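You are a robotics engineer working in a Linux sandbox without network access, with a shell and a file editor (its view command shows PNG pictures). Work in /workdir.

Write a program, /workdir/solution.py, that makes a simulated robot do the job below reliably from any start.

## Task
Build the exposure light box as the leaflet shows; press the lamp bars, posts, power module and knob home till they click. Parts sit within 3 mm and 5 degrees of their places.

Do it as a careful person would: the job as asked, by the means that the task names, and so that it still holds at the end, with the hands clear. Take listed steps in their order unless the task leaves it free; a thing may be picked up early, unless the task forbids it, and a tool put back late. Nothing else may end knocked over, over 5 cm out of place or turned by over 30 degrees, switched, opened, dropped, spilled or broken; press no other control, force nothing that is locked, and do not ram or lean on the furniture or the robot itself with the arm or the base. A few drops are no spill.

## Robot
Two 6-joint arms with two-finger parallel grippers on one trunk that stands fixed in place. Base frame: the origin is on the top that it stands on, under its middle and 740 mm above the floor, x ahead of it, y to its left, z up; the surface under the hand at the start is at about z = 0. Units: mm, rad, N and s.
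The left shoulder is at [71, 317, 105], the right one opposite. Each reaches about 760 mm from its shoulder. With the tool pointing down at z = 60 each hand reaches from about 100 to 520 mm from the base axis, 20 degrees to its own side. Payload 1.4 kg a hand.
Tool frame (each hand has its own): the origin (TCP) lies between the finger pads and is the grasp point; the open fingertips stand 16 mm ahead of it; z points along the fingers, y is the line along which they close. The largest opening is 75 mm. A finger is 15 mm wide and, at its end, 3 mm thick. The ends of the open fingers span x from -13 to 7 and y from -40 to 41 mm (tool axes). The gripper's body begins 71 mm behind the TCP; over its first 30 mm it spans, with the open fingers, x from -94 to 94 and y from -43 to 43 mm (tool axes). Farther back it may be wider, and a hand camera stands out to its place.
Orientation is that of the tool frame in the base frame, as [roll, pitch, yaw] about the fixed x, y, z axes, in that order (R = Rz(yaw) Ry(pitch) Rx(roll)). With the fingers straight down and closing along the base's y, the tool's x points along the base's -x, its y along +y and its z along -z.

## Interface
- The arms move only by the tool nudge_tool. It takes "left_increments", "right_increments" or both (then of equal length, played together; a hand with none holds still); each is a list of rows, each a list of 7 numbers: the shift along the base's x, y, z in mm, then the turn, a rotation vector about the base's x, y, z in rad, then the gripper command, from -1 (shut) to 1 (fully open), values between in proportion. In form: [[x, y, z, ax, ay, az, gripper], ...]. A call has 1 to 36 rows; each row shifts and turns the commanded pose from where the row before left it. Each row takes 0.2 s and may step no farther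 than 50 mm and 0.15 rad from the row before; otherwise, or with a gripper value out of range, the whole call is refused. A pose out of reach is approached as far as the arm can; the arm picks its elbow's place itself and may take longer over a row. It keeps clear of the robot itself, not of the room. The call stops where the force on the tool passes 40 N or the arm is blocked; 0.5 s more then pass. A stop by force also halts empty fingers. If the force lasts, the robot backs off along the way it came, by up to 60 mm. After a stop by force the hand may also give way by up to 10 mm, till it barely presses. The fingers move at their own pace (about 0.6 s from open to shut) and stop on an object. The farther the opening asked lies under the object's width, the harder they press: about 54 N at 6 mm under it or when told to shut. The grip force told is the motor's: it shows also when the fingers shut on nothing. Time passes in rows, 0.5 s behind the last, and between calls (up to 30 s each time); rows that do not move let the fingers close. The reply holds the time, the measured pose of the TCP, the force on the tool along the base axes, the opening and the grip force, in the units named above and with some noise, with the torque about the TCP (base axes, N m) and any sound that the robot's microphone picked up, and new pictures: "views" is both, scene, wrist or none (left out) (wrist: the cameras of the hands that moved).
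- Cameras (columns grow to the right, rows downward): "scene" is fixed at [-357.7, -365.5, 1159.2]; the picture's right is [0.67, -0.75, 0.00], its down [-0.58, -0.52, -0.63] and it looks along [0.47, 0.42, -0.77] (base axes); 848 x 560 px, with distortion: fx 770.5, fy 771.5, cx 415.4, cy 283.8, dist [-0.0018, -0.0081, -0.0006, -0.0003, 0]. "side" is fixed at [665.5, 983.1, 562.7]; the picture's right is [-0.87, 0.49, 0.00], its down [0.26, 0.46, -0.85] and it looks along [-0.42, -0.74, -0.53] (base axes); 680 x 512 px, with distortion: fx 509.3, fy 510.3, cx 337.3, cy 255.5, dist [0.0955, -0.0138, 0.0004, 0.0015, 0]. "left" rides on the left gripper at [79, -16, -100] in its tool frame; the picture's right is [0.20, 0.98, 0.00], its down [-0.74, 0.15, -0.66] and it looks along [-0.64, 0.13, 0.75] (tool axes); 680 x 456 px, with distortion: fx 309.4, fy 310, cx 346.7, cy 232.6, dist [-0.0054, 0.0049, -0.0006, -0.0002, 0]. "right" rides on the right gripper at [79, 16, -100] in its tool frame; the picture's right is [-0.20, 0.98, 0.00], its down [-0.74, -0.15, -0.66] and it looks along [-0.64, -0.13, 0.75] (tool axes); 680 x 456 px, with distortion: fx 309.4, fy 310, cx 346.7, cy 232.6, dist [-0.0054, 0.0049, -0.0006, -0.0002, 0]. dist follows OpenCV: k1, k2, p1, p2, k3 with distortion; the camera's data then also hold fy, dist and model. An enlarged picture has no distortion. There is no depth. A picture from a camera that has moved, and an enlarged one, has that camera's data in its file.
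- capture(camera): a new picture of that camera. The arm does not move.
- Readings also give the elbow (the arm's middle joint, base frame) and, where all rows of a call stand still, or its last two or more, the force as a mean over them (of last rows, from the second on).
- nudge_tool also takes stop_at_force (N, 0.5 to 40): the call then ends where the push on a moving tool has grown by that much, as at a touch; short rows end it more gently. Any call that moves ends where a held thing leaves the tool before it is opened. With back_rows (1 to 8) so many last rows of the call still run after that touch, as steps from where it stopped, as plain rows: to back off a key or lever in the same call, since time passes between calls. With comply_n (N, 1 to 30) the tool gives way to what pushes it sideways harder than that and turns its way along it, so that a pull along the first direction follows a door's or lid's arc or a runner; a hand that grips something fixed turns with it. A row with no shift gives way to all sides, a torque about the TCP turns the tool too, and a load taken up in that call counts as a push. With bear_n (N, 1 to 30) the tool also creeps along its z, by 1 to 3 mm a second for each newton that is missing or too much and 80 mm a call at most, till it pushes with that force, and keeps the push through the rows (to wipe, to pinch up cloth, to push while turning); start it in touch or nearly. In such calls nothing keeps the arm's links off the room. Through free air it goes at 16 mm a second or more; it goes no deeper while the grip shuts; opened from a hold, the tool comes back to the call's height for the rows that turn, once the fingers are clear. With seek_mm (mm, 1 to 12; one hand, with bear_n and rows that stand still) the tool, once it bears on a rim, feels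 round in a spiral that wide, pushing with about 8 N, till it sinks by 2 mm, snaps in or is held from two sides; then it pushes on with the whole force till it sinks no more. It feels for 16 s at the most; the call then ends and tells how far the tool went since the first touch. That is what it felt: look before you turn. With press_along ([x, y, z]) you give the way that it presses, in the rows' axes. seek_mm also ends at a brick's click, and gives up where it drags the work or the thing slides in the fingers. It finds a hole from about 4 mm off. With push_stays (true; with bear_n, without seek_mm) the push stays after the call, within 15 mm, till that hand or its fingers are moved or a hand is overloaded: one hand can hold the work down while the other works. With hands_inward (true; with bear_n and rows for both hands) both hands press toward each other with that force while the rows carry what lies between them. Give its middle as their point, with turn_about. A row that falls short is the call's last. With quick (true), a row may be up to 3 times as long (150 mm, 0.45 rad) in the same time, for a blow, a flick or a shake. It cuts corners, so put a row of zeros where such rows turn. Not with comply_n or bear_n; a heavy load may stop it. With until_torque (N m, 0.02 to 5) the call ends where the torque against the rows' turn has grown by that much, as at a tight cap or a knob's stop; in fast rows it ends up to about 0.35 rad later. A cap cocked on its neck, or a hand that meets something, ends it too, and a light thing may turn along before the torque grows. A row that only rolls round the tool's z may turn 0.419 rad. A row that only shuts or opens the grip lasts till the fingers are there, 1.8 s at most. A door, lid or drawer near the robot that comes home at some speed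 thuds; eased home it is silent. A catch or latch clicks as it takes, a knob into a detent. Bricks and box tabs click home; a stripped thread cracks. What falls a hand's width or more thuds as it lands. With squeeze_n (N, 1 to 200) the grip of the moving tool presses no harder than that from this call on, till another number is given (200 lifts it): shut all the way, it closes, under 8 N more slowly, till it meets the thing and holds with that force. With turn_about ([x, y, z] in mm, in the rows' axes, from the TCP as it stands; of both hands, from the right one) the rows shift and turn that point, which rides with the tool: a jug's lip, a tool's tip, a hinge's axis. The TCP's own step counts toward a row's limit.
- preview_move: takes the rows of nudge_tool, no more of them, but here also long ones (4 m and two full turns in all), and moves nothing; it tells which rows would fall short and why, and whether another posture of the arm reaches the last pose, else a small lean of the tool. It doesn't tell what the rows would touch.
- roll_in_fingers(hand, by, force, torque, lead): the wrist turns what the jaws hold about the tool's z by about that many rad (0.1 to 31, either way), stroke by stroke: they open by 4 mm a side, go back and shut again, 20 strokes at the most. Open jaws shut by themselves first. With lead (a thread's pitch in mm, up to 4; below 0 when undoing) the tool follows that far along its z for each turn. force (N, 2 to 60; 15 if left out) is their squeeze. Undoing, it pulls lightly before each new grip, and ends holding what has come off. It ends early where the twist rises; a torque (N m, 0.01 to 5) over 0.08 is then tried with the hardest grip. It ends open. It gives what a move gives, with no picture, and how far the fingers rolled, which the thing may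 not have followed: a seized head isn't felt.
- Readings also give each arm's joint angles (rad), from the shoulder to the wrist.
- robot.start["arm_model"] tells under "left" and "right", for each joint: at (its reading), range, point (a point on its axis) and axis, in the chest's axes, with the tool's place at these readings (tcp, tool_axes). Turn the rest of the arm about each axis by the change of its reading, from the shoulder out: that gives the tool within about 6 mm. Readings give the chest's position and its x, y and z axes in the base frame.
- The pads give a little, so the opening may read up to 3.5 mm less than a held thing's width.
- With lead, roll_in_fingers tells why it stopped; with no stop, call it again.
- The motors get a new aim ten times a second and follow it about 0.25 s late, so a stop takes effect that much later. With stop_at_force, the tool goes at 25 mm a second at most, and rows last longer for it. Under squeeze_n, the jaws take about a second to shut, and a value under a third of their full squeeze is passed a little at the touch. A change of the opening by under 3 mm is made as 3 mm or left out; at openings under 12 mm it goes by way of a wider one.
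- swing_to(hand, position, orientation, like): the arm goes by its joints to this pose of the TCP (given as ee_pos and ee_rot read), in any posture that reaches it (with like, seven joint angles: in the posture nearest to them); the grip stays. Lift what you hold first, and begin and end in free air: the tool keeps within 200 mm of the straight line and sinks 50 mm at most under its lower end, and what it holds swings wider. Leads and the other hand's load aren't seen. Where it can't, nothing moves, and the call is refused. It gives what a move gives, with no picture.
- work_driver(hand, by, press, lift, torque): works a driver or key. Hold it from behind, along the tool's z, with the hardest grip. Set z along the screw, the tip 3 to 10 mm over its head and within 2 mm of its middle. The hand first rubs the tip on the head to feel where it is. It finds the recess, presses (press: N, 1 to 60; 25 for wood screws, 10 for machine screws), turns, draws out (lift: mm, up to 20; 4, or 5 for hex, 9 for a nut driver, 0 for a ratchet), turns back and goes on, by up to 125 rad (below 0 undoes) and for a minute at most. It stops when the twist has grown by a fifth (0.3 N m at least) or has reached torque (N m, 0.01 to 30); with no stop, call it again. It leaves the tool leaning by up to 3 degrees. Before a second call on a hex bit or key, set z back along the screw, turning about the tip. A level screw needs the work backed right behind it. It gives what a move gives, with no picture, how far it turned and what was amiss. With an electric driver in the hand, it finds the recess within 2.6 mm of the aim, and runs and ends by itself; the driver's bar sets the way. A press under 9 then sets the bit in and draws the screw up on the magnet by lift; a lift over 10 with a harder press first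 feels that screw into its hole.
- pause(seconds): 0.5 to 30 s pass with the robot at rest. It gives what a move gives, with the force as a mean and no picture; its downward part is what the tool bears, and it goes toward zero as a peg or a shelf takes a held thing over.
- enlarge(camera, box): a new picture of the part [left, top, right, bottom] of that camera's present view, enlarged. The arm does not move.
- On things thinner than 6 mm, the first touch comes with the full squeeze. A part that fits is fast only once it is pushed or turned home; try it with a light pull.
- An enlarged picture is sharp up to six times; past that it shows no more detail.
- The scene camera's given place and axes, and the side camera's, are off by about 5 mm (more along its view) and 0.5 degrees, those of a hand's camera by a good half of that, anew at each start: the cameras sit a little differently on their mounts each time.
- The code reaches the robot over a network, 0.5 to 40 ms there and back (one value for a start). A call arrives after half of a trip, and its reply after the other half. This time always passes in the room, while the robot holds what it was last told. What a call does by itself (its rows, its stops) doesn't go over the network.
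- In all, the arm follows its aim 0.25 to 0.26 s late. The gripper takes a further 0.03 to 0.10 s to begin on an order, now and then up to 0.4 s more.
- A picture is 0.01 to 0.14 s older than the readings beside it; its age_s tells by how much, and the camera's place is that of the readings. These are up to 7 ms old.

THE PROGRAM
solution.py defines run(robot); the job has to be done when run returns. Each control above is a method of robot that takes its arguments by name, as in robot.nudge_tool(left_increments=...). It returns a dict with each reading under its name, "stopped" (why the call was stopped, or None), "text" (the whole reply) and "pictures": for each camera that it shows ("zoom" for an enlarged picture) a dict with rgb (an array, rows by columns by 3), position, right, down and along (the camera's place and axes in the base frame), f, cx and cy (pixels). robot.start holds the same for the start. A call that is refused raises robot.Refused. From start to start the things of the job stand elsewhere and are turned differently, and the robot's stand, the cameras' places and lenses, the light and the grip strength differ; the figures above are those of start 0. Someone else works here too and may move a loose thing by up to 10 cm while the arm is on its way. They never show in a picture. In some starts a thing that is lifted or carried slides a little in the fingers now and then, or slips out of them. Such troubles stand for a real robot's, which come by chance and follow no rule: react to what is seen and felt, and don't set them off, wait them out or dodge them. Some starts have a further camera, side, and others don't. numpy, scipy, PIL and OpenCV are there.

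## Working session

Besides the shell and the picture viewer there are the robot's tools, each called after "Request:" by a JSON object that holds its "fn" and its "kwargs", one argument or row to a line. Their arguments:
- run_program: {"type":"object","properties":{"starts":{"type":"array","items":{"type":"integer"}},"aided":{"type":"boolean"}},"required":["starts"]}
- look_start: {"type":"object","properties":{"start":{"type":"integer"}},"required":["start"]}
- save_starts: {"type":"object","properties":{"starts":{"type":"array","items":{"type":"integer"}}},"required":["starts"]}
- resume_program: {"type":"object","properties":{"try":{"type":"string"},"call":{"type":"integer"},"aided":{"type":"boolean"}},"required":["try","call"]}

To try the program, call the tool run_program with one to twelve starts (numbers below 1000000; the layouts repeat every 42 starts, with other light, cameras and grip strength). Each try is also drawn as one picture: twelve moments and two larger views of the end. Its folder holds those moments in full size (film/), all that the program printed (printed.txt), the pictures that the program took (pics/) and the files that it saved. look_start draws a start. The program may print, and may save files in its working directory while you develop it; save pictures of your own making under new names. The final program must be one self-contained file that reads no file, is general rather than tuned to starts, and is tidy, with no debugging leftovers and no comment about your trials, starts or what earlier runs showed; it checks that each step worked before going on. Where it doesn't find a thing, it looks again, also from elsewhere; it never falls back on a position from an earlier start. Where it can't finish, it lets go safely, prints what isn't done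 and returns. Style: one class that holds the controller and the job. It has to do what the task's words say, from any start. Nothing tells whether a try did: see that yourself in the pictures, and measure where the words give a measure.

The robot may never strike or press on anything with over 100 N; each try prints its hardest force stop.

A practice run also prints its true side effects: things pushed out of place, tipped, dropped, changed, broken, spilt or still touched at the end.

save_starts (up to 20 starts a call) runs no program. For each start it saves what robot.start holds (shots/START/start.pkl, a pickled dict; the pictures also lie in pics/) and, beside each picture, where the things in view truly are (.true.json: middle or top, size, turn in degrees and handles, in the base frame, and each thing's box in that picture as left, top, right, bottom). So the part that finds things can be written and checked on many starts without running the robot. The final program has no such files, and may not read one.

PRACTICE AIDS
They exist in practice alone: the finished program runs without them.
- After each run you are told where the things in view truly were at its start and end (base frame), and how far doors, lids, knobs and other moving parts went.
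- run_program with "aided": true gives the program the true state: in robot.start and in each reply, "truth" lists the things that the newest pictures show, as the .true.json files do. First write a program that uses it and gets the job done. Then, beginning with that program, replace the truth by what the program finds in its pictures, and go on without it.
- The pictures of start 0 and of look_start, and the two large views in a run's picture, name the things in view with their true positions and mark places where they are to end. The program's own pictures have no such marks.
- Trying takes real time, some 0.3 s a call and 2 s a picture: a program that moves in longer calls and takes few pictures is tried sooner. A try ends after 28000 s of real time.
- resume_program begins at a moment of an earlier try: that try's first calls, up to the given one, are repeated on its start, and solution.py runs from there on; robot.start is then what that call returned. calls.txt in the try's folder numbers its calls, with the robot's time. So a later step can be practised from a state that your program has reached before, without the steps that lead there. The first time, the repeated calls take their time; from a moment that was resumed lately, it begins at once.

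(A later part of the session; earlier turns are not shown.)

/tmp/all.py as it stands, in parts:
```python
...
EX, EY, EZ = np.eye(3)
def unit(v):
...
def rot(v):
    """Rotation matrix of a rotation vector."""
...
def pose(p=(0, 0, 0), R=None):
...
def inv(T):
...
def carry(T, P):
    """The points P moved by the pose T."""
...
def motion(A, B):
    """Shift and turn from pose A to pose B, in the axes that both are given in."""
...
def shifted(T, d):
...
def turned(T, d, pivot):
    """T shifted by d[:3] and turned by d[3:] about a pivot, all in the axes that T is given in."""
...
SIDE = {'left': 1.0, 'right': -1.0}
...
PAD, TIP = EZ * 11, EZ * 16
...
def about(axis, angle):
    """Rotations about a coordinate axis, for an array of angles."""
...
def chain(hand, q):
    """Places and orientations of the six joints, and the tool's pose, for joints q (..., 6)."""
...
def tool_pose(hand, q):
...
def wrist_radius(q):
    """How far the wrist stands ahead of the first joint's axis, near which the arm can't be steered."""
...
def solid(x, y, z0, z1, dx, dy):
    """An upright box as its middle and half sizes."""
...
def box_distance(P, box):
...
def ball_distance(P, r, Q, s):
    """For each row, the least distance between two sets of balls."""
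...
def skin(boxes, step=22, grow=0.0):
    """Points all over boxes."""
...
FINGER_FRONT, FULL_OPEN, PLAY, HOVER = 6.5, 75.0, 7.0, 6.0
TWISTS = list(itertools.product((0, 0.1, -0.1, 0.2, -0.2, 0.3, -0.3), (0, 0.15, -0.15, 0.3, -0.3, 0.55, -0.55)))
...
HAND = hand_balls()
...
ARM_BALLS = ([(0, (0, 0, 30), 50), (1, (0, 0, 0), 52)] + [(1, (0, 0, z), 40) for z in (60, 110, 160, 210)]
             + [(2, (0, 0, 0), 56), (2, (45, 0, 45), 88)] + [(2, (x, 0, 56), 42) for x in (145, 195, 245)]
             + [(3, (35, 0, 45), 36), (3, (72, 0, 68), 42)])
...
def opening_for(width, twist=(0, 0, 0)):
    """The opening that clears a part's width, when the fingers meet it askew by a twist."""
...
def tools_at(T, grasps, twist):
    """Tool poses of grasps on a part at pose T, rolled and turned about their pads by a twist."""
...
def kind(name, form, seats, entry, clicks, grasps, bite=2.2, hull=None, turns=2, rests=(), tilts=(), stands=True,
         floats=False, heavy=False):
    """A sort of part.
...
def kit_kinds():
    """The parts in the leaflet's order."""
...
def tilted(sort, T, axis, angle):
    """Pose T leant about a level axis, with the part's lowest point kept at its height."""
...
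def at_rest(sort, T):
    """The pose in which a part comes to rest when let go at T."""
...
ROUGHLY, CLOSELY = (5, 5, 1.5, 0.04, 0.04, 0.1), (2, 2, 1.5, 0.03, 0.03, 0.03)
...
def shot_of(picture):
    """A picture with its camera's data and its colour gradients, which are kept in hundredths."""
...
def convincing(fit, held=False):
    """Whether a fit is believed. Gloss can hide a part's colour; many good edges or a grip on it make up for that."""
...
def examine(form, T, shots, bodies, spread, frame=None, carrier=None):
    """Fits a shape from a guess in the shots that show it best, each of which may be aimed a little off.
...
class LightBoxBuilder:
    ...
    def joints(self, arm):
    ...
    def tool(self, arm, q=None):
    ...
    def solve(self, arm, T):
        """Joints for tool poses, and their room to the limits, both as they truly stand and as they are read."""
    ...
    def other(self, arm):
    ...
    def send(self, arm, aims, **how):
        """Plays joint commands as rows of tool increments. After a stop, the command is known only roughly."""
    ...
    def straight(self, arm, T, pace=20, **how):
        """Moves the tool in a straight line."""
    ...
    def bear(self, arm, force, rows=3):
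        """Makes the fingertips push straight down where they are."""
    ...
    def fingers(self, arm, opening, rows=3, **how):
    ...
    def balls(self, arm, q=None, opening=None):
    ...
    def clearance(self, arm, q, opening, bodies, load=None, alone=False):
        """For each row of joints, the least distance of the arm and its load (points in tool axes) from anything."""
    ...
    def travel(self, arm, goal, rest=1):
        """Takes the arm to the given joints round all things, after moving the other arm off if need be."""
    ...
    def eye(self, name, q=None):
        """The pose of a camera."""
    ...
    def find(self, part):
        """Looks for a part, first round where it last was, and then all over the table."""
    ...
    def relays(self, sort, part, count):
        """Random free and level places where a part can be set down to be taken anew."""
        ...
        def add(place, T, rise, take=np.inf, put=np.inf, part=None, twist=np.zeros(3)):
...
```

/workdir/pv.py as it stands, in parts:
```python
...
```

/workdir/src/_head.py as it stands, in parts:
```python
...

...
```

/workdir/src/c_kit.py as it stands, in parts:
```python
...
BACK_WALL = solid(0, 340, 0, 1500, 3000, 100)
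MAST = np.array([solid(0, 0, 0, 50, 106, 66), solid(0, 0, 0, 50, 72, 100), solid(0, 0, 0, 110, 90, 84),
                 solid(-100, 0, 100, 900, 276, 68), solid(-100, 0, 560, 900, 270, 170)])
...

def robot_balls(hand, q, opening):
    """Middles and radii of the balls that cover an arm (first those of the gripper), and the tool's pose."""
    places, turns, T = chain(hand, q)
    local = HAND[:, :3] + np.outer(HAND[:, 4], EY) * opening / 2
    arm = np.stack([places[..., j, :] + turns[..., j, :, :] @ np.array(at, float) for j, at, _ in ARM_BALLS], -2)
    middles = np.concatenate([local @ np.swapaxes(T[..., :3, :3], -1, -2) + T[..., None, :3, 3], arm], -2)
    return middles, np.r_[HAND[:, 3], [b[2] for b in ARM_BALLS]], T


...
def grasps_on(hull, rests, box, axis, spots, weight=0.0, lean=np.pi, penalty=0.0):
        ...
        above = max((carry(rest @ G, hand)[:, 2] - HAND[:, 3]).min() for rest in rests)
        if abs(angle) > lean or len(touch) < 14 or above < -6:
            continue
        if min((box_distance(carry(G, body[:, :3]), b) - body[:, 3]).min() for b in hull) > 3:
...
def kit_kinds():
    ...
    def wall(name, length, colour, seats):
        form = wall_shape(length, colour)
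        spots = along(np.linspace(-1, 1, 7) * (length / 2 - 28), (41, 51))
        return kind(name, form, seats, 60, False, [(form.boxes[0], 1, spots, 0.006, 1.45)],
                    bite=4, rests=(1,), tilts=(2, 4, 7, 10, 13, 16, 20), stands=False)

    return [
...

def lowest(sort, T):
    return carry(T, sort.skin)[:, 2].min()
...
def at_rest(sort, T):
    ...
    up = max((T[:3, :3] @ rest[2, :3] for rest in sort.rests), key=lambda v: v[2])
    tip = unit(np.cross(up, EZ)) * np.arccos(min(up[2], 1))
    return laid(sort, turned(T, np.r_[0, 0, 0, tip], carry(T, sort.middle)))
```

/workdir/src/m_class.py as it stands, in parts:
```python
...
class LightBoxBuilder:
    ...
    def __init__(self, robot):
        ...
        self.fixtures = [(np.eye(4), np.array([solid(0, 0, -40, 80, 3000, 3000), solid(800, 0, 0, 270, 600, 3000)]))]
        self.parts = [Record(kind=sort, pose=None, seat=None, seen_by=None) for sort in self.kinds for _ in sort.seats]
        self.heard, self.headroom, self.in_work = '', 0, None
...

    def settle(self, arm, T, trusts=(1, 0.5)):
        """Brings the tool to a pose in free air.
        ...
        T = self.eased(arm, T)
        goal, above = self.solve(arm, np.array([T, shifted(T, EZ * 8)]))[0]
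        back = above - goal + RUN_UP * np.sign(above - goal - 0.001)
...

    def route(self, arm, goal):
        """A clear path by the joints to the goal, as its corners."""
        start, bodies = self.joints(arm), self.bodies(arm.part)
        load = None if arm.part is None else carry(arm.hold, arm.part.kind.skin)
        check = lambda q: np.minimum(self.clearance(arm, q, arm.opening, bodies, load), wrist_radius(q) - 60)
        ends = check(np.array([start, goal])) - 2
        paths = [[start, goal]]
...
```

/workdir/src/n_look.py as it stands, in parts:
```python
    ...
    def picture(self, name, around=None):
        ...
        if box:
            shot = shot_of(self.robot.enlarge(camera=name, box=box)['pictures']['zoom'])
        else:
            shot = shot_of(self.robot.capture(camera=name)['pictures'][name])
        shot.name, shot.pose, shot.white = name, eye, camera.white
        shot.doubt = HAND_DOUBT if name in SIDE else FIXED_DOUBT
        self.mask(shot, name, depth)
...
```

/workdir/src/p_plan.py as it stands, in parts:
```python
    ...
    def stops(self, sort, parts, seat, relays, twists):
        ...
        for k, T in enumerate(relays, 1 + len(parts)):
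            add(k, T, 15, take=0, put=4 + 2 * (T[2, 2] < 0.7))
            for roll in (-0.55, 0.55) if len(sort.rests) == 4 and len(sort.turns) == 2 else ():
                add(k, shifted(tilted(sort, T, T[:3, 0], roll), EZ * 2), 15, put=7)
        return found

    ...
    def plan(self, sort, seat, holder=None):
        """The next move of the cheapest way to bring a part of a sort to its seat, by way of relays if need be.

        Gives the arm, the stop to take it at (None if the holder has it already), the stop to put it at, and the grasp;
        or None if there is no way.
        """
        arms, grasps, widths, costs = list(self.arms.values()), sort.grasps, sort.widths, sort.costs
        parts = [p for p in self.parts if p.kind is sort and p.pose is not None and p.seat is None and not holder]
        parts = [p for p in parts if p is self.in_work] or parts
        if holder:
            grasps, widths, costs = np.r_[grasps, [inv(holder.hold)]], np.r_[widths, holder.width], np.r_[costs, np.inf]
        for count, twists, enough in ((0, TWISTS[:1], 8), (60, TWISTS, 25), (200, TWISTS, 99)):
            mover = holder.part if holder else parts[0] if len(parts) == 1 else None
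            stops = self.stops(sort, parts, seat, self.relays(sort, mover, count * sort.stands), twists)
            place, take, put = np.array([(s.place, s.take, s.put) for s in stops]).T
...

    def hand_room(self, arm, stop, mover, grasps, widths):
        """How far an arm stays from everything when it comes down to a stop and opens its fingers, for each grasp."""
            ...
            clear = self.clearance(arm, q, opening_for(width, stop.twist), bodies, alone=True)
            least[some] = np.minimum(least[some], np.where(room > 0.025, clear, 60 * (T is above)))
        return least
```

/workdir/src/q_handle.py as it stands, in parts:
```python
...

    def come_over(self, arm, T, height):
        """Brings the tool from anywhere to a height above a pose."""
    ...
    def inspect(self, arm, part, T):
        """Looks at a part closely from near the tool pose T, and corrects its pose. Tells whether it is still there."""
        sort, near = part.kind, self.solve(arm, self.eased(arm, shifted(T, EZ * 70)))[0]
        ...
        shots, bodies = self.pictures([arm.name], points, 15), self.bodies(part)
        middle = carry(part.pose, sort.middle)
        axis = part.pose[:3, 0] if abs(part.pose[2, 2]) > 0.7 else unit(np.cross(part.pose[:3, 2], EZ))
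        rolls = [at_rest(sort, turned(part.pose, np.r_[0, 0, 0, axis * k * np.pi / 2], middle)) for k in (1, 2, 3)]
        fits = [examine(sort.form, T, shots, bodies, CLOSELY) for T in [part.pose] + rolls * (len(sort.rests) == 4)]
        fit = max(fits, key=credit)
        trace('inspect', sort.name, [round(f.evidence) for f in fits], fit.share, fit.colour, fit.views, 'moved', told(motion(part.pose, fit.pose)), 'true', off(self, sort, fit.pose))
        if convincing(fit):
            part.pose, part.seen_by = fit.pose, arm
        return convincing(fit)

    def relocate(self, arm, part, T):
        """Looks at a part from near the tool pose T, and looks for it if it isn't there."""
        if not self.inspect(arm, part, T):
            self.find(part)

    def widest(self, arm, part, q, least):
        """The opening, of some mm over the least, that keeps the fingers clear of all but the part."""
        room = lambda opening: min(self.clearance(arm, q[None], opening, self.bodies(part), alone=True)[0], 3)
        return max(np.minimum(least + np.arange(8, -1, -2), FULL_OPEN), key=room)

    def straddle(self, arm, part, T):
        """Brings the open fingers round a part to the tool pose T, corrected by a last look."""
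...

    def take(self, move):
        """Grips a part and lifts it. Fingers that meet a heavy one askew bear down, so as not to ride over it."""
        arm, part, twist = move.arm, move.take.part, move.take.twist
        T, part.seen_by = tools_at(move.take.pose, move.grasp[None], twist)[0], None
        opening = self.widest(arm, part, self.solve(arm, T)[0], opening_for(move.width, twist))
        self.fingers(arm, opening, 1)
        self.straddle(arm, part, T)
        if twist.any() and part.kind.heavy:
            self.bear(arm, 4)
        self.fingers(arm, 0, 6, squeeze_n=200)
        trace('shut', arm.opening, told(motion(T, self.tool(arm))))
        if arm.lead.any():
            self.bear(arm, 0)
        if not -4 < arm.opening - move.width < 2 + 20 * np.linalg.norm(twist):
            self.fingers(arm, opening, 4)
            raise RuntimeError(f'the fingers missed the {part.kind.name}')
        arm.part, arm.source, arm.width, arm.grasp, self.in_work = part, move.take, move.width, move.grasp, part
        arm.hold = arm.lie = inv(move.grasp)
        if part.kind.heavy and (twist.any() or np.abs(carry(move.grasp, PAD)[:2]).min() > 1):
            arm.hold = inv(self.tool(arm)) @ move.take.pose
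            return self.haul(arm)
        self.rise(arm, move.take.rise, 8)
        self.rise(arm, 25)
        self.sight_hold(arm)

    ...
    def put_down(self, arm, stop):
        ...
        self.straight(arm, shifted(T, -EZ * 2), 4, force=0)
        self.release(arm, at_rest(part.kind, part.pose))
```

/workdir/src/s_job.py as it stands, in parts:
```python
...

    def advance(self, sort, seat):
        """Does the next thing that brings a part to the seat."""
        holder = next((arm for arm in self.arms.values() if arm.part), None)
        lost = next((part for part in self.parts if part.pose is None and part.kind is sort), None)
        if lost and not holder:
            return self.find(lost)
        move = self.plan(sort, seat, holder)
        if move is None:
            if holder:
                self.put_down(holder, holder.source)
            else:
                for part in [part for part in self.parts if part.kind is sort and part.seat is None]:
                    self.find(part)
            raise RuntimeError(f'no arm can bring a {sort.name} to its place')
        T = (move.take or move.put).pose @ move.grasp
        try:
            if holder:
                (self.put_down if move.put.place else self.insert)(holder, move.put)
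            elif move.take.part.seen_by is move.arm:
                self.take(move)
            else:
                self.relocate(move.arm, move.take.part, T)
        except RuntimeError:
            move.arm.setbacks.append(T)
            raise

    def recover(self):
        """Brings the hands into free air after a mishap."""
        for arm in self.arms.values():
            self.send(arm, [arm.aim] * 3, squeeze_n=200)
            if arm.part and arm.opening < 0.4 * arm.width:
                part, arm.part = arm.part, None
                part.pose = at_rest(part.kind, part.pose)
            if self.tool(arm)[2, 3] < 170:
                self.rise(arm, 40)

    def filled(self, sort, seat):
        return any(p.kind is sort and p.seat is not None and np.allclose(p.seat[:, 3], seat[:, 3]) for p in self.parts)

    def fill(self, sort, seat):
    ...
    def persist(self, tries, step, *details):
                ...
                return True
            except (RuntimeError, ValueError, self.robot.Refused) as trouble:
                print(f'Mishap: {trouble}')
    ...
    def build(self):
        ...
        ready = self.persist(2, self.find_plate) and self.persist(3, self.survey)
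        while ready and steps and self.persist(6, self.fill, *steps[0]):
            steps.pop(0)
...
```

```bash
cd /workdir && cat > src_patch.py <<'E'
from ed import *
sub('c_kit',
"""    tip = unit(np.cross(up, EZ)) * np.arccos(min(up[2], 1))
""","""    tip = unit(np.cross(up, EZ)) * np.arccos(np.clip(up[2], -1, 1))
""",
"""        spots = along(np.linspace(-1, 1, 7) * (length / 2 - 28), (41, 51))
        return kind(name, form, seats, 60, False, [(form.boxes[0], 1, spots, 0.006, 1.45)],
                    bite=4, rests=(1,), tilts=(2, 4, 7, 10, 13, 16, 20), stands=False)
""","""        body, xs = form.boxes[0], np.linspace(-1, 1, 7) * (length / 2 - 28)
        return kind(name, form, seats, 60, False,
                    [(body, 1, along(xs, (41, 51)), 0.006, 1.45),
                     (body, 1, along(xs[::2], (8,)) + along((8 - length / 2, length / 2 - 8), (12, 47)), 0.006, np.pi, 4),
                     (body, 2, [(x, y, 29.5) for x in xs[1:-1] for y in (-7, -5.2, -3.6, 3.6, 5.2, 7)], 0.03, np.pi, 4)],
                    bite=4, rests=(1, 3), tilts=(2, 4, 7, 10, 13, 16, 20), stands=False)
""",
"""        if abs(angle) > lean or len(touch) < 14 or above < -6:
""","""        if abs(angle) > lean or len(touch) < (14 if axis < 2 else 6) or above < -6 - 12 * penalty:
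""",
"""def robot_balls(hand, q, opening):
    \"\"\"Middles and radii of the balls that cover an arm (first those of the gripper), and the tool's pose.\"\"\"
    places, turns, T = chain(hand, q)
    local = HAND[:, :3] + np.outer(HAND[:, 4], EY) * opening / 2
    arm = np.stack([places[..., j, :] + turns[..., j, :, :] @ np.array(at, float) for j, at, _ in ARM_BALLS], -2)
    middles = np.concatenate([local @ np.swapaxes(T[..., :3, :3], -1, -2) + T[..., None, :3, 3], arm], -2)
    return middles, np.r_[HAND[:, 3], [b[2] for b in ARM_BALLS]], T
""","""def hand_at(T, opening):
    \"\"\"Middles of the gripper's balls, for tool poses T (..., 4, 4) and openings.\"\"\"
    local = HAND[:, :3] + np.multiply.outer(opening / 2, np.outer(HAND[:, 4], EY))
    return local @ np.swapaxes(T[..., :3, :3], -1, -2) + T[..., None, :3, 3]


def robot_balls(hand, q, opening):
    \"\"\"Middles and radii of the balls that cover an arm (first those of the gripper), and the tool's pose.\"\"\"
    places, turns, T = chain(hand, q)
    arm = np.stack([places[..., j, :] + turns[..., j, :, :] @ np.array(at, float) for j, at, _ in ARM_BALLS], -2)
    return np.concatenate([hand_at(T, opening), arm], -2), np.r_[HAND[:, 3], [b[2] for b in ARM_BALLS]], T


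def passing_costs(grasp, width, others, widths):
    \"\"\"What it costs to pass a part between a hand with one grasp and a hand with each of the others.\"\"\"
    P, Q = (np.float32(hand_at(G, np.minimum(w + 2 * PLAY, FULL_OPEN))) for G, w in ((others, widths), (grasp, width)))
    apart = ball_distance(P, np.float32(HAND[:, 3]), Q, np.float32(HAND[:, 3]))
    return np.where(apart > 3, 4 + 30 / apart.clip(3), np.inf)
""")
sub('p_plan',
"""            add(k, T, 15, take=0, put=4 + 2 * (T[2, 2] < 0.7))
            for roll in (-0.55, 0.55) if len(sort.rests) == 4 and len(sort.turns) == 2 else ():
                add(k, shifted(tilted(sort, T, T[:3, 0], roll), EZ * 2), 15, put=7)
""","""            add(k, T, 15, take=0, put=4 + 2 * (T[2, 2] < 0.7))
""",
"""        \"\"\"The next move of the cheapest way to bring a part of a sort to its seat, by way of relays if need be.

        Gives the arm, the stop to take it at (None if the holder has it already), the stop to put it at, and the grasp;
        or None if there is no way.
        \"\"\"
        arms, grasps, widths, costs = list(self.arms.values()), sort.grasps, sort.widths, sort.costs
        parts = [p for p in self.parts if p.kind is sort and p.pose is not None and p.seat is None and not holder]
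        parts = [p for p in parts if p is self.in_work] or parts
        if holder:
""","""        \"\"\"The next move of the cheapest way to bring a part of a sort to its seat; a part once taken goes first.

        Gives the arm, its grasp, the stop to take the part at (None if the holder has it already), and either the stop
        to put it at or a meeting with the other hand. Gives None if there is no way.
        \"\"\"
        parts = [p for p in self.parts if p.kind is sort and p.pose is not None and p.seat is None and not holder]
        groups = [[p for p in parts if (p is self.in_work) == begun] for begun in (True, False)]
        moves = (planner(sort, seat, group, holder) for group in ([[]] if holder else filter(None, groups))
                 for planner in (self.plan_by_table, self.plan_by_air))
        return next(filter(None, moves), None)

    def plan_by_table(self, sort, seat, parts, holder):
        \"\"\"Plans a way straight to the seat, or by way of relays on the table.\"\"\"
        arms, grasps, widths, costs = list(self.arms.values()), sort.grasps, sort.widths, sort.costs
        mover = holder.part if holder else parts[0] if len(parts) == 1 else None
        if holder:
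""",
"""            mover = holder.part if holder else parts[0] if len(parts) == 1 else None
            stops =""","""            stops =""",
"""    def hand_room(self""","""    def plan_by_air(self, sort, seat, parts, holder):
        \"\"\"Plans a way on which one hand passes the part to the other, and perhaps gets it back.\"\"\"
        grasps = (sort.turns[:, None] @ sort.grasps).reshape(-1, 4, 4)
        widths, costs = np.tile([sort.widths, sort.costs], len(sort.turns))
        stops, mover = self.stops(sort, parts, seat, [], TWISTS)[::len(sort.turns)], holder.part if holder else None
        taking, putting, options = {}, {}, []
        for arm in self.arms.values():
            reach, clear = self.reach_costs(arm, stops, grasps, widths)
            for stop, row, some in zip(stops, clear, (reach < np.inf) & (clear > 0.3)):
                row[some] = self.hand_room(arm, stop, mover, grasps[some], widths[some])
            cost = reach + np.where(clear > 0.3, 1.5 / (np.abs(clear) + 0.5), np.inf) + costs
            taking[arm.name] = cost + [[stop.take] for stop in stops]
            putting[arm.name] = (cost + [[stop.put] for stop in stops]).min(0)

        def pick(cost):
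            return [g for g in np.argsort(cost + 3 * self.random.random(len(cost)))[:24] if cost[g] < np.inf]

        for arm in [holder] if holder else self.arms.values():
            first, last = taking[arm.name], putting[arm.name]
            starts = [(first[:, g].min(), stops[first[:, g].argmin()], grasps[g], widths[g]) for g in pick(first.min(0))]
            starts += [(0, None, inv(arm.hold), arm.width)] if holder else []
            onward = np.min([putting[self.other(arm).name]]
                            + [costs + passing_costs(grasps[g], widths[g], grasps, widths) + last[g]
                               for g in pick(last) * bool(starts)], 0)
            for cost, stop, grasp, width in starts:
                total = cost + passing_costs(grasp, width, grasps, widths) + onward
                options += [(total[g], Record(arm=arm, take=stop, put=None, grasp=grasp, width=width), g)
                            for g in pick(total)[:4]]
        for total, move, g in sorted(options, key=lambda option: option[0]):
            move.meeting = self.meeting(move, sort, mover, grasps[g], widths[g])
            if move.meeting:
                trace('plan air', sort.name, total, move.arm.name, [(carry(G, PAD).round().tolist(), G[:3, 2].round(1).tolist()) for G in (move.grasp, grasps[g])], move.take and move.take.twist, move.meeting.joints)
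                return move
        return None

    def meeting(self, move, sort, mover, grasp, width):
        \"\"\"The posture in which the hand of a move best offers its part to a grasp of the other hand, if any.\"\"\"
        giver, taker, bodies = move.arm, self.other(move.arm), self.bodies(mover)
        q = self.random.uniform((0, -0.6, -0.9, -1.2, -1.3, -1.8), (1.5, 1.1, 1.2, 1.35, 1.3, 1.8), (40000, 6))
        q[:, 0] *= -SIDE[giver.name]
        q = q[box_distance(tool_pose(giver.name, q)[:, :3, 3], np.array(MEETING_ROOM)) < 0]
        offers = self.tool(giver, q)
        tools = offers @ inv(move.grasp) @ grasp
        (p, room), before = self.solve(taker, tools), self.solve(taker, tools @ pose(-EZ * 80))
        after = self.solve(giver, offers @ pose(-EZ * 80))
        room = np.min([room, before[1], after[1], *[(wrist_radius(r) - 90) / 200 for r in (before[0], after[0])]], 0)
        cost = 0.3 / room.clip(0.01) + 0.6 * (offers + tools)[:, 2, 2] + offers[:, 2, 3] / 100
        few = np.argsort(cost)[:300]
        P, r, _ = self.balls(giver, q[few], move.width + PLAY)
        Q, links = self.balls(taker, p[few], width + PLAY)[0], slice(len(HAND), None)
        clear = np.min([self.clearance(giver, q[few], move.width, bodies, carry(inv(move.grasp), sort.skin), True),
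                        self.clearance(giver, after[0][few], move.width, bodies, alone=True),
                        self.clearance(taker, before[0][few], width, bodies, alone=True),
                        self.clearance(taker, p[few], width, bodies, alone=True),
                        ball_distance(P[:, links], r[links], Q, r), ball_distance(Q[:, links], r[links], P, r)], 0)
        few = few[(clear > 25) & (room[few] > 0.08)]
        return Record(joints=q[few[0]], grasp=grasp, width=width) if len(few) else None

    def hand_room(self""",
"np.where(room > 0.025, clear, 60 * (T is above))","np.where(room > 0.025, clear, 60 if T is above else -99)")
sub('c_kit',"MAST = np","MEETING_ROOM = solid(320, 0, 100, 340, 300, 300)\nMAST = np")
E
python3 src_patch.py && cat > t56.py <<'E'
# offline planning of awkward poses (handover)
from lib import *
import sys,time,lib
lib.trace=lambda *a: trace('   ',*a)
for s in map(int,sys.argv[2:]):
  for ki,r in eval(sys.argv[1]):
    b=ideal(s); k=b.kinds[ki]; b.random=np.random.default_rng(s*10+r)
    for kk in b.kinds[:ki]:
        for p_,seat in zip([p_ for p_ in b.parts if p_.kind is kk],kk.seats): p_.pose=p_.seat=seat
    p=b.in_work=next(p for p in b.parts if p.kind is k); old=k.rests
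    R=about(0,r*np.pi/2); k.rests=[pose(-EZ*(skin(k.hull)@R[2]).min(),R)]
    p.pose=min(b.relays(k,p,30),key=lambda T:np.linalg.norm(T[:3,3]-p.pose[:3,3])); k.rests=old
    t=time.time(); print(s,k.name,r,p.pose[:3,3].round()); h=None
    for _ in range(7):
        m=b.plan_by_table(k,k.seats[0],[p]*(not h),h) or b.plan_by_air(k,k.seats[0],[p]*(not h),h)
        if not m: print('   !! none'); break
        if not h: h=m.arm; h.part=p; h.hold=inv(m.grasp); h.width=m.width
        elif m.put is None: h.part=None; h=b.other(h); h.part=p; h.hold=inv(m.meeting.grasp); h.width=m.meeting.width
        elif m.put.place: p.pose=m.put.pose; h.part=h=None
        else: break
    print('   time',round(time.time()-t))
E
python3 -c "
from lib import *
import time;t=time.time();K=kit_kinds(); print([(k.name,len(k.grasps)) for k in K],time.time()-t)"; python3 t56.py "[(0,1),(0,2),(4,1)]" 28
```

```text
[('lamp bar', 1228), ('power module', 442), ('timer knob', 78), ('corner post', 78), ('long wall', 1678), ('short wall', 1944), ('glass top', 526), ('pressure lid', 166)] 1.9294369220733643
28 lamp bar 1 [502. -75.   8.]
    plan air lamp bar 9.84 right [([0.0 5.0 8.0] [0 -1.0 0.0]) ([44.0 0 13.0] [0.0 0 -1.0])] [0 0 0] [0.57 0.32 0.07 0.53 0.93 0.19]
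    plan air lamp bar 7.67 right [([0.0 5.0 8.0] [0 -1.0 0.0]) ([44.0 0 14.0] [0.0 0 -1.0])] None [0.68 0.34 0.22 0.67 1.01 0.64]
    plan lamp bar 0.75 [(left [0.0 54.0 33.0] 0 4.3 0.0)]
   time 23
28 lamp bar 2 [482. -75.  16.]
    plan air lamp bar 13.39 right [([0.0 0 3.0] [-0.8 0 0.6]) ([-44.0 0 13.0] [0.0 0 -1.0])] [0 0 0] [0.32 0.18 0.24 0.59 0.85 1.63]
    plan air lamp bar 7.7 right [([0 0 3.0] [-0.8 0 0.6]) ([-44.0 0 13.0] [0.0 0 -1.0])] None [ 0.18 -0.41  0.92  0.2   0.78  1.69]
    plan lamp bar 0.92 [(left [0.0 54.0 33.0] 0 2.8 0.0)]
   time 26
28 long wall 1 [-207. -323.    2.]
    plan air long wall 22.17 left [([0.0 4.0 30.0] [0 -1.0 0.0]) ([72.0 0 41.0] [-0.8 0 -0.6])] [0 0 0] [-0.29  0.42  0.23  0.12 -0.88 -1.76]
    plan air long wall 15.36 left [([0.0 4.0 30.0] [0 -1.0 0.0]) ([72.0 0 41.0] [-0.8 0 -0.6])] None [-0.15  0.01  0.33  0.81 -0.63 -1.38]
    plan air long wall 9.69 right [([72.0 0 41.0] [-0.8 0 -0.6]) ([-72.0 0 41.0] [-0.2 0 -1.0])] None [ 0.09  0.26  0.84 -0.89  0.76  1.61]
    plan long wall 4.55 [(left [0.0 80.0 93.0] 12 16.0 3.6)]
   time 43
```

```bash
cd /workdir && cat > src_patch.py <<'E'
from ed import *
sub('c_kit',"or above < -6 - 12 * penalty:","or above < -6:","bite=4, rests=(1, 3), tilts","bite=4, rests=(1, 2, 3), tilts",
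"""def lowest(sort, T):""","""def alikes(sort, T):
    \"\"\"Poses in which a part fills about the same space as at T, with its top any other way round; T comes first.\"\"\"
    size, found = np.ptp(sort.skin, axis=0), []
    for turn in (0 * EX, EX, -EX, EY, -EY, 2 * EX):
        R = rot(turn * np.pi / 2)
        if np.abs(np.abs(R) @ size - size).max() < 10:
            found.append(T @ pose(sort.middle - R @ sort.middle, R))
    return found


def lowest(sort, T):""")
sub('m_class',
"Record(kind=sort, pose=None, seat=None, seen_by=None) for sort in self.kinds for _ in sort.seats]",
"Record(kind=sort, pose=None, last=None, seat=None, seen_by=None, studied=False)\n                      for sort in self.kinds for _ in sort.seats]",
"def settle(self, arm, T, trusts=(1, 0.5)):","def settle(self, arm, T, trusts=(1, 0.5), out=EZ):",
"np.array([T, shifted(T, EZ * 8)])","np.array([T, shifted(T, out * 8)])",
"""        load = None if arm.part is None else carry(arm.hold, arm.part.kind.skin)
        check = lambda q: np.minimum(self.clearance(arm, q, arm.opening, bodies, load), wrist_radius(q) - 60)
""","""        check = lambda q: np.minimum(self.room_for(arm, q), wrist_radius(q) - 60)
""",
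"start, bodies = self.joints(arm), self.bodies(arm.part)","start = self.joints(arm)",
"""    def route(self""","""    def room_for(self, arm, q, alone=False):
        \"\"\"The clearance of an arm with its fingers and its load as they are now.\"\"\"
        load = None if arm.part is None else carry(arm.hold, arm.part.kind.skin)
        return self.clearance(arm, q, arm.opening, self.bodies(arm.part), load, alone)

    def route(self""")
sub('n_look',
"""        if box:
            shot = shot_of(self.robot.enlarge(camera=name, box=box)['pictures']['zoom'])
        else:
            shot = shot_of(self.robot.capture(camera=name)['pictures'][name])
""","""        reply = self.robot.enlarge(camera=name, box=box) if box else self.robot.capture(camera=name)
        self.heard += str(reply.get('heard', ''))
        shot = shot_of(reply['pictures']['zoom' if box else name])
""")
method('q_h','come_over','''
    def come_over(self, arm, T, height, out=EZ):
        """Brings the tool from anywhere to a height above a pose, or out from it in another direction."""
        self.travel(arm, self.solve(arm, self.eased(arm, shifted(T, out * height)))[0])
''')
sub('q_h',
"""        middle = carry(part.pose, sort.middle)
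        axis = part.pose[:3, 0] if abs(part.pose[2, 2]) > 0.7 else unit(np.cross(part.pose[:3, 2], EZ))
        rolls = [at_rest(sort, turned(part.pose, np.r_[0, 0, 0, axis * k * np.pi / 2], middle)) for k in (1, 2, 3)]
        fits = [examine(sort.form, T, shots, bodies, CLOSELY) for T in [part.pose] + rolls * (len(sort.rests) == 4)]
""","""        guesses = [part.pose] if part.studied or len(sort.rests) < 4 or not sort.stands else alikes(sort, part.pose)
        fits = [examine(sort.form, guess, shots, bodies, CLOSELY) for guess in guesses]
""",
"""        if convincing(fit):
            part.pose, part.seen_by = fit.pose, arm
        return convincing(fit)
""","""        sure = convincing(fit) and fit is fits[0] and (part.studied or fit.pose[2, 2] > 0.8)
        if sure:
            part.pose, part.seen_by = fit.pose, arm
        return sure
""",
"and corrects its pose. Tells whether it is still there.","and corrects its pose. Tells whether that is sure.",
"and looks for it if it isn't there.","and looks for it if it doesn't lie as expected.")
method('q_h','straddle','''
    def straddle(self, arm, part, T, out):
        """Brings the open fingers round a part to the tool pose T from one direction, corrected by a last look."""
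        height, pad, trim = self.depth(part, T, out), carry(T, PAD), np.zeros(3)
        self.come_over(arm, T, height + 27, out)
        self.settle(arm, shifted(T, out * (height + 12)), out=out)
        fit = self.sight(arm, part)
        if not convincing(fit):
            raise RuntimeError(f'the {part.kind.name} is not where it was')
        seen = self.eye(arm.name) @ fit.seen[arm.name] if arm.name in fit.seen else fit.pose
        moved = carry(seen @ inv(part.pose), pad) - pad
        T = shifted(T, moved - 0.5 * out * (moved @ out))
        for _ in range(4):
            self.settle(arm, shifted(T, trim + out * (height + 5)), (0.5,), out)
            self.straight(arm, shifted(T, trim), 6, force=0)
            miss = carry(self.tool(arm), PAD) - carry(T, PAD)
            trace('at grasp', miss)
            if miss @ out < 5:
                return
            trim += np.cross(np.cross(out, self.random.normal(size=3) * 0.7 - 0.4 * miss.clip(-3, 3)), out)
            self.straight(arm, shifted(T, out * (height + 10)), rest=0, force=0)
        raise RuntimeError(f'the fingers do not get round the {part.kind.name}')

    def grip(self, arm, part, T, how, twist=np.zeros(3), out=EZ):
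        """Shuts the fingers on a part at the tool pose T; how holds the grasp and its width.

        Fingers that can get only their very tips on it, or meet a heavy part askew, bear down so as not to ride over it.
        """
        opening = self.widest(arm, part, self.solve(arm, T)[0], opening_for(how.width, twist))
        self.fingers(arm, opening, 1)
        self.straddle(arm, part, T, out)
        if twist.any() and part.kind.heavy:
            self.bear(arm, 4)
        elif min(box_distance(carry(how.grasp, PAD), box) for box in part.kind.hull) > 1:
            self.bear(arm, 2)
        self.fingers(arm, 0, 6, squeeze_n=200)
        trace('shut', arm.opening, told(motion(T, self.tool(arm))))
        if arm.lead.any():
            self.bear(arm, 0)
        if not max(how.width - 4, 1.5) < arm.opening < how.width + 2 + 20 * np.linalg.norm(twist):
            self.fingers(arm, opening, 4)
            self.straight(arm, shifted(T, out * (self.depth(part, T, out) + 15)), 8)
            raise RuntimeError(f'the fingers missed the {part.kind.name}')
        arm.part, arm.width, arm.grasp, self.in_work, part.studied = part, how.width, how.grasp, part, False
        arm.hold = arm.lie = inv(how.grasp)
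''')
method('q_h','take','''
    def take(self, move):
        """Grips a part and lifts it."""
        arm, part, twist = move.arm, move.take.part, move.take.twist
        arm.source, part.seen_by = move.take, None
        self.grip(arm, part, tools_at(move.take.pose, move.grasp[None], twist)[0], move, twist)
        if part.kind.heavy and (twist.any() or np.abs(carry(move.grasp, PAD)[:2]).min() > 1):
            arm.hold = inv(self.tool(arm)) @ move.take.pose
            return self.haul(arm)
        self.rise(arm, move.take.rise, 8)
        self.rise(arm, 25)
        self.sight_hold(arm)

    def hand_over(self, giver, meeting):
        """Passes the held part to the other hand in the air."""
        taker, part = self.other(giver), giver.part
        self.travel(giver, meeting.joints, rest=2)
        self.watch(taker, part)
        self.sight_hold(giver)
        T, taker.source = part.pose @ meeting.grasp, giver.source
        self.grip(taker, part, T, meeting, out=-T[:3, 2])
        self.let_go(giver, -self.tool(giver)[:3, 2], 25)
        self.sight_hold(taker)
''')
method('q_h','depth','''
    def depth(self, part, T, out):
        """How far the fingertips of a tool at T have to go out of the way to be clear of a part."""
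        P = carry(part.pose, part.kind.skin) - carry(T, PAD)
        return (P[np.linalg.norm(np.cross(P, out), axis=1) < 36] @ out).max(initial=0) + 7
''')
method('q_h','release','''
    def let_go(self, arm, out, beyond):
        """Opens the fingers and draws them off the part in one direction, and so far beyond it."""
        part, arm.part = arm.part, None
        self.fingers(arm, self.widest(arm, part, self.joints(arm), opening_for(arm.width)), 4, squeeze_n=200)
        tool = self.tool(arm)
        self.straight(arm, shifted(tool, out * (self.depth(part, tool, out) + beyond)), 8)

    def release(self, arm, T):
        """Lets go of the part, which stays at pose T, and draws the fingers up along their faces."""
        self.bear(arm, 0)
        arm.part.pose, across = T, self.tool(arm)[:3, 1]
        self.let_go(arm, unit(EZ - across * across[2]), 5)
        self.rise(arm, 25)
''')
sub('q_h',"""        self.release(arm, at_rest(part.kind, part.pose))
""","""        self.release(arm, at_rest(part.kind, part.pose))

    def lay_aside(self, arm):
        \"\"\"Puts the held part back where it was taken, or else wherever the hand can best set it down.\"\"\"
        sort, grasp = arm.part.kind, (inv(arm.hold)[None], np.array([arm.width]))
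        others = [stop for stop in self.stops(sort, [], np.eye(4), self.relays(sort, arm.part, 80), []) if stop.place]
        room = lambda stop: min(self.hand_room(arm, stop, arm.part, *grasp)[0], 0)
        self.put_down(arm, max([arm.source, *others], key=room))
""")
sub('r_fit',"""        if convincing(fit):
            part.pose = fit.pose
        elif not clicked:
            self.rise(arm, sort.entry)
            self.relocate(arm, part, self.tool(arm))
        miss = carry(part.pose, sort.skin) - carry(stop.seat, sort.skin)
        if sort.clicks:
            home = clicked or (np.abs(miss) < (2.5, 2.5, sort.entry + 2)).all() and self.tamp(part)
        else:
            home = np.abs(miss).max() < 3.5 and np.linalg.norm(miss.mean(0) * (1, 1, 0.7)) < 2.4
        if not home:
""","""        if convincing(fit) and lies_in(sort, fit.pose, stop.seat):
            part.pose = fit.pose
        elif not (sort.clicks and clicked):
            self.rise(arm, 20)
            self.relocate(arm, part, self.tool(arm))
        home = lies_in(sort, part.pose, stop.seat)
        if sort.clicks:
            home = clicked or home and self.tamp(part)
        if not home:
""")
sub('c_kit',"""def lowest(sort, T):""","""def lies_in(sort, T, seat):
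    \"\"\"Whether a part at pose T sits in its seat; one that clicks may still want pressing home.\"\"\"
    miss = min((carry(T @ turn, sort.skin) - carry(seat, sort.skin) for turn in sort.turns), key=np.linalg.norm)
    if sort.clicks:
        return (np.abs(miss) < (3, 3, sort.entry + 2)).all()
    return np.abs(miss).max() < 3.5 and np.linalg.norm(miss.mean(0) * (1, 1, 0.7)) < 2.4


def lowest(sort, T):""")
method('s_job','advance','''
    def advance(self, sort, seat):
        """Does the next thing that brings a part to the seat."""
        holder = next((arm for arm in self.arms.values() if arm.part), None)
        lost = next((part for part in self.parts if part.pose is None and part.kind is sort), None)
        if lost and not holder:
            return self.find(lost)
        move = self.plan(sort, seat, holder)
        if move is None:
            if holder:
                self.lay_aside(holder)
            else:
                for part in [part for part in self.parts if part.kind is sort and part.seat is None]:
                    self.find(part)
            raise RuntimeError(f'no arm can bring a {sort.name} to its place')
        if not (move.take or move.put):
            return self.hand_over(holder, move.meeting)
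        T = (move.take or move.put).pose @ move.grasp
        try:
            if holder:
                (self.put_down if move.put.place else self.insert)(holder, move.put)
            elif move.take.part.seen_by is move.arm:
                self.take(move)
            else:
                self.relocate(move.arm, move.take.part, T)
        except RuntimeError:
            move.arm.setbacks.append(T)
            raise
''')
method('s_job','recover','''
    def recover(self):
        """Brings the hands into free air after a mishap, and notes what they have lost."""
        self.headroom = 0
        for arm in self.arms.values():
            self.send(arm, [arm.aim] * 3, squeeze_n=200)
            if arm.part and arm.opening < max(arm.width - 8, 0.4 * arm.width):
                part, arm.part = arm.part, None
                part.last, part.pose = part.pose, None
            for _ in range(2):
                if self.room_for(arm, self.joints(arm)[None], True)[0] < 20 and self.tool(arm)[2, 3] < 190:
                    self.rise(arm, 35)
''')
sub('s_job',"except (RuntimeError, ValueError, self.robot.Refused) as trouble:","except Exception as trouble:","self.persist(6, self.fill","self.persist(9, self.fill")
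E
python3 src_patch.py; python3 pv.py 026_start46 3 520 405-411 413-414
```

```text
(no output)
```

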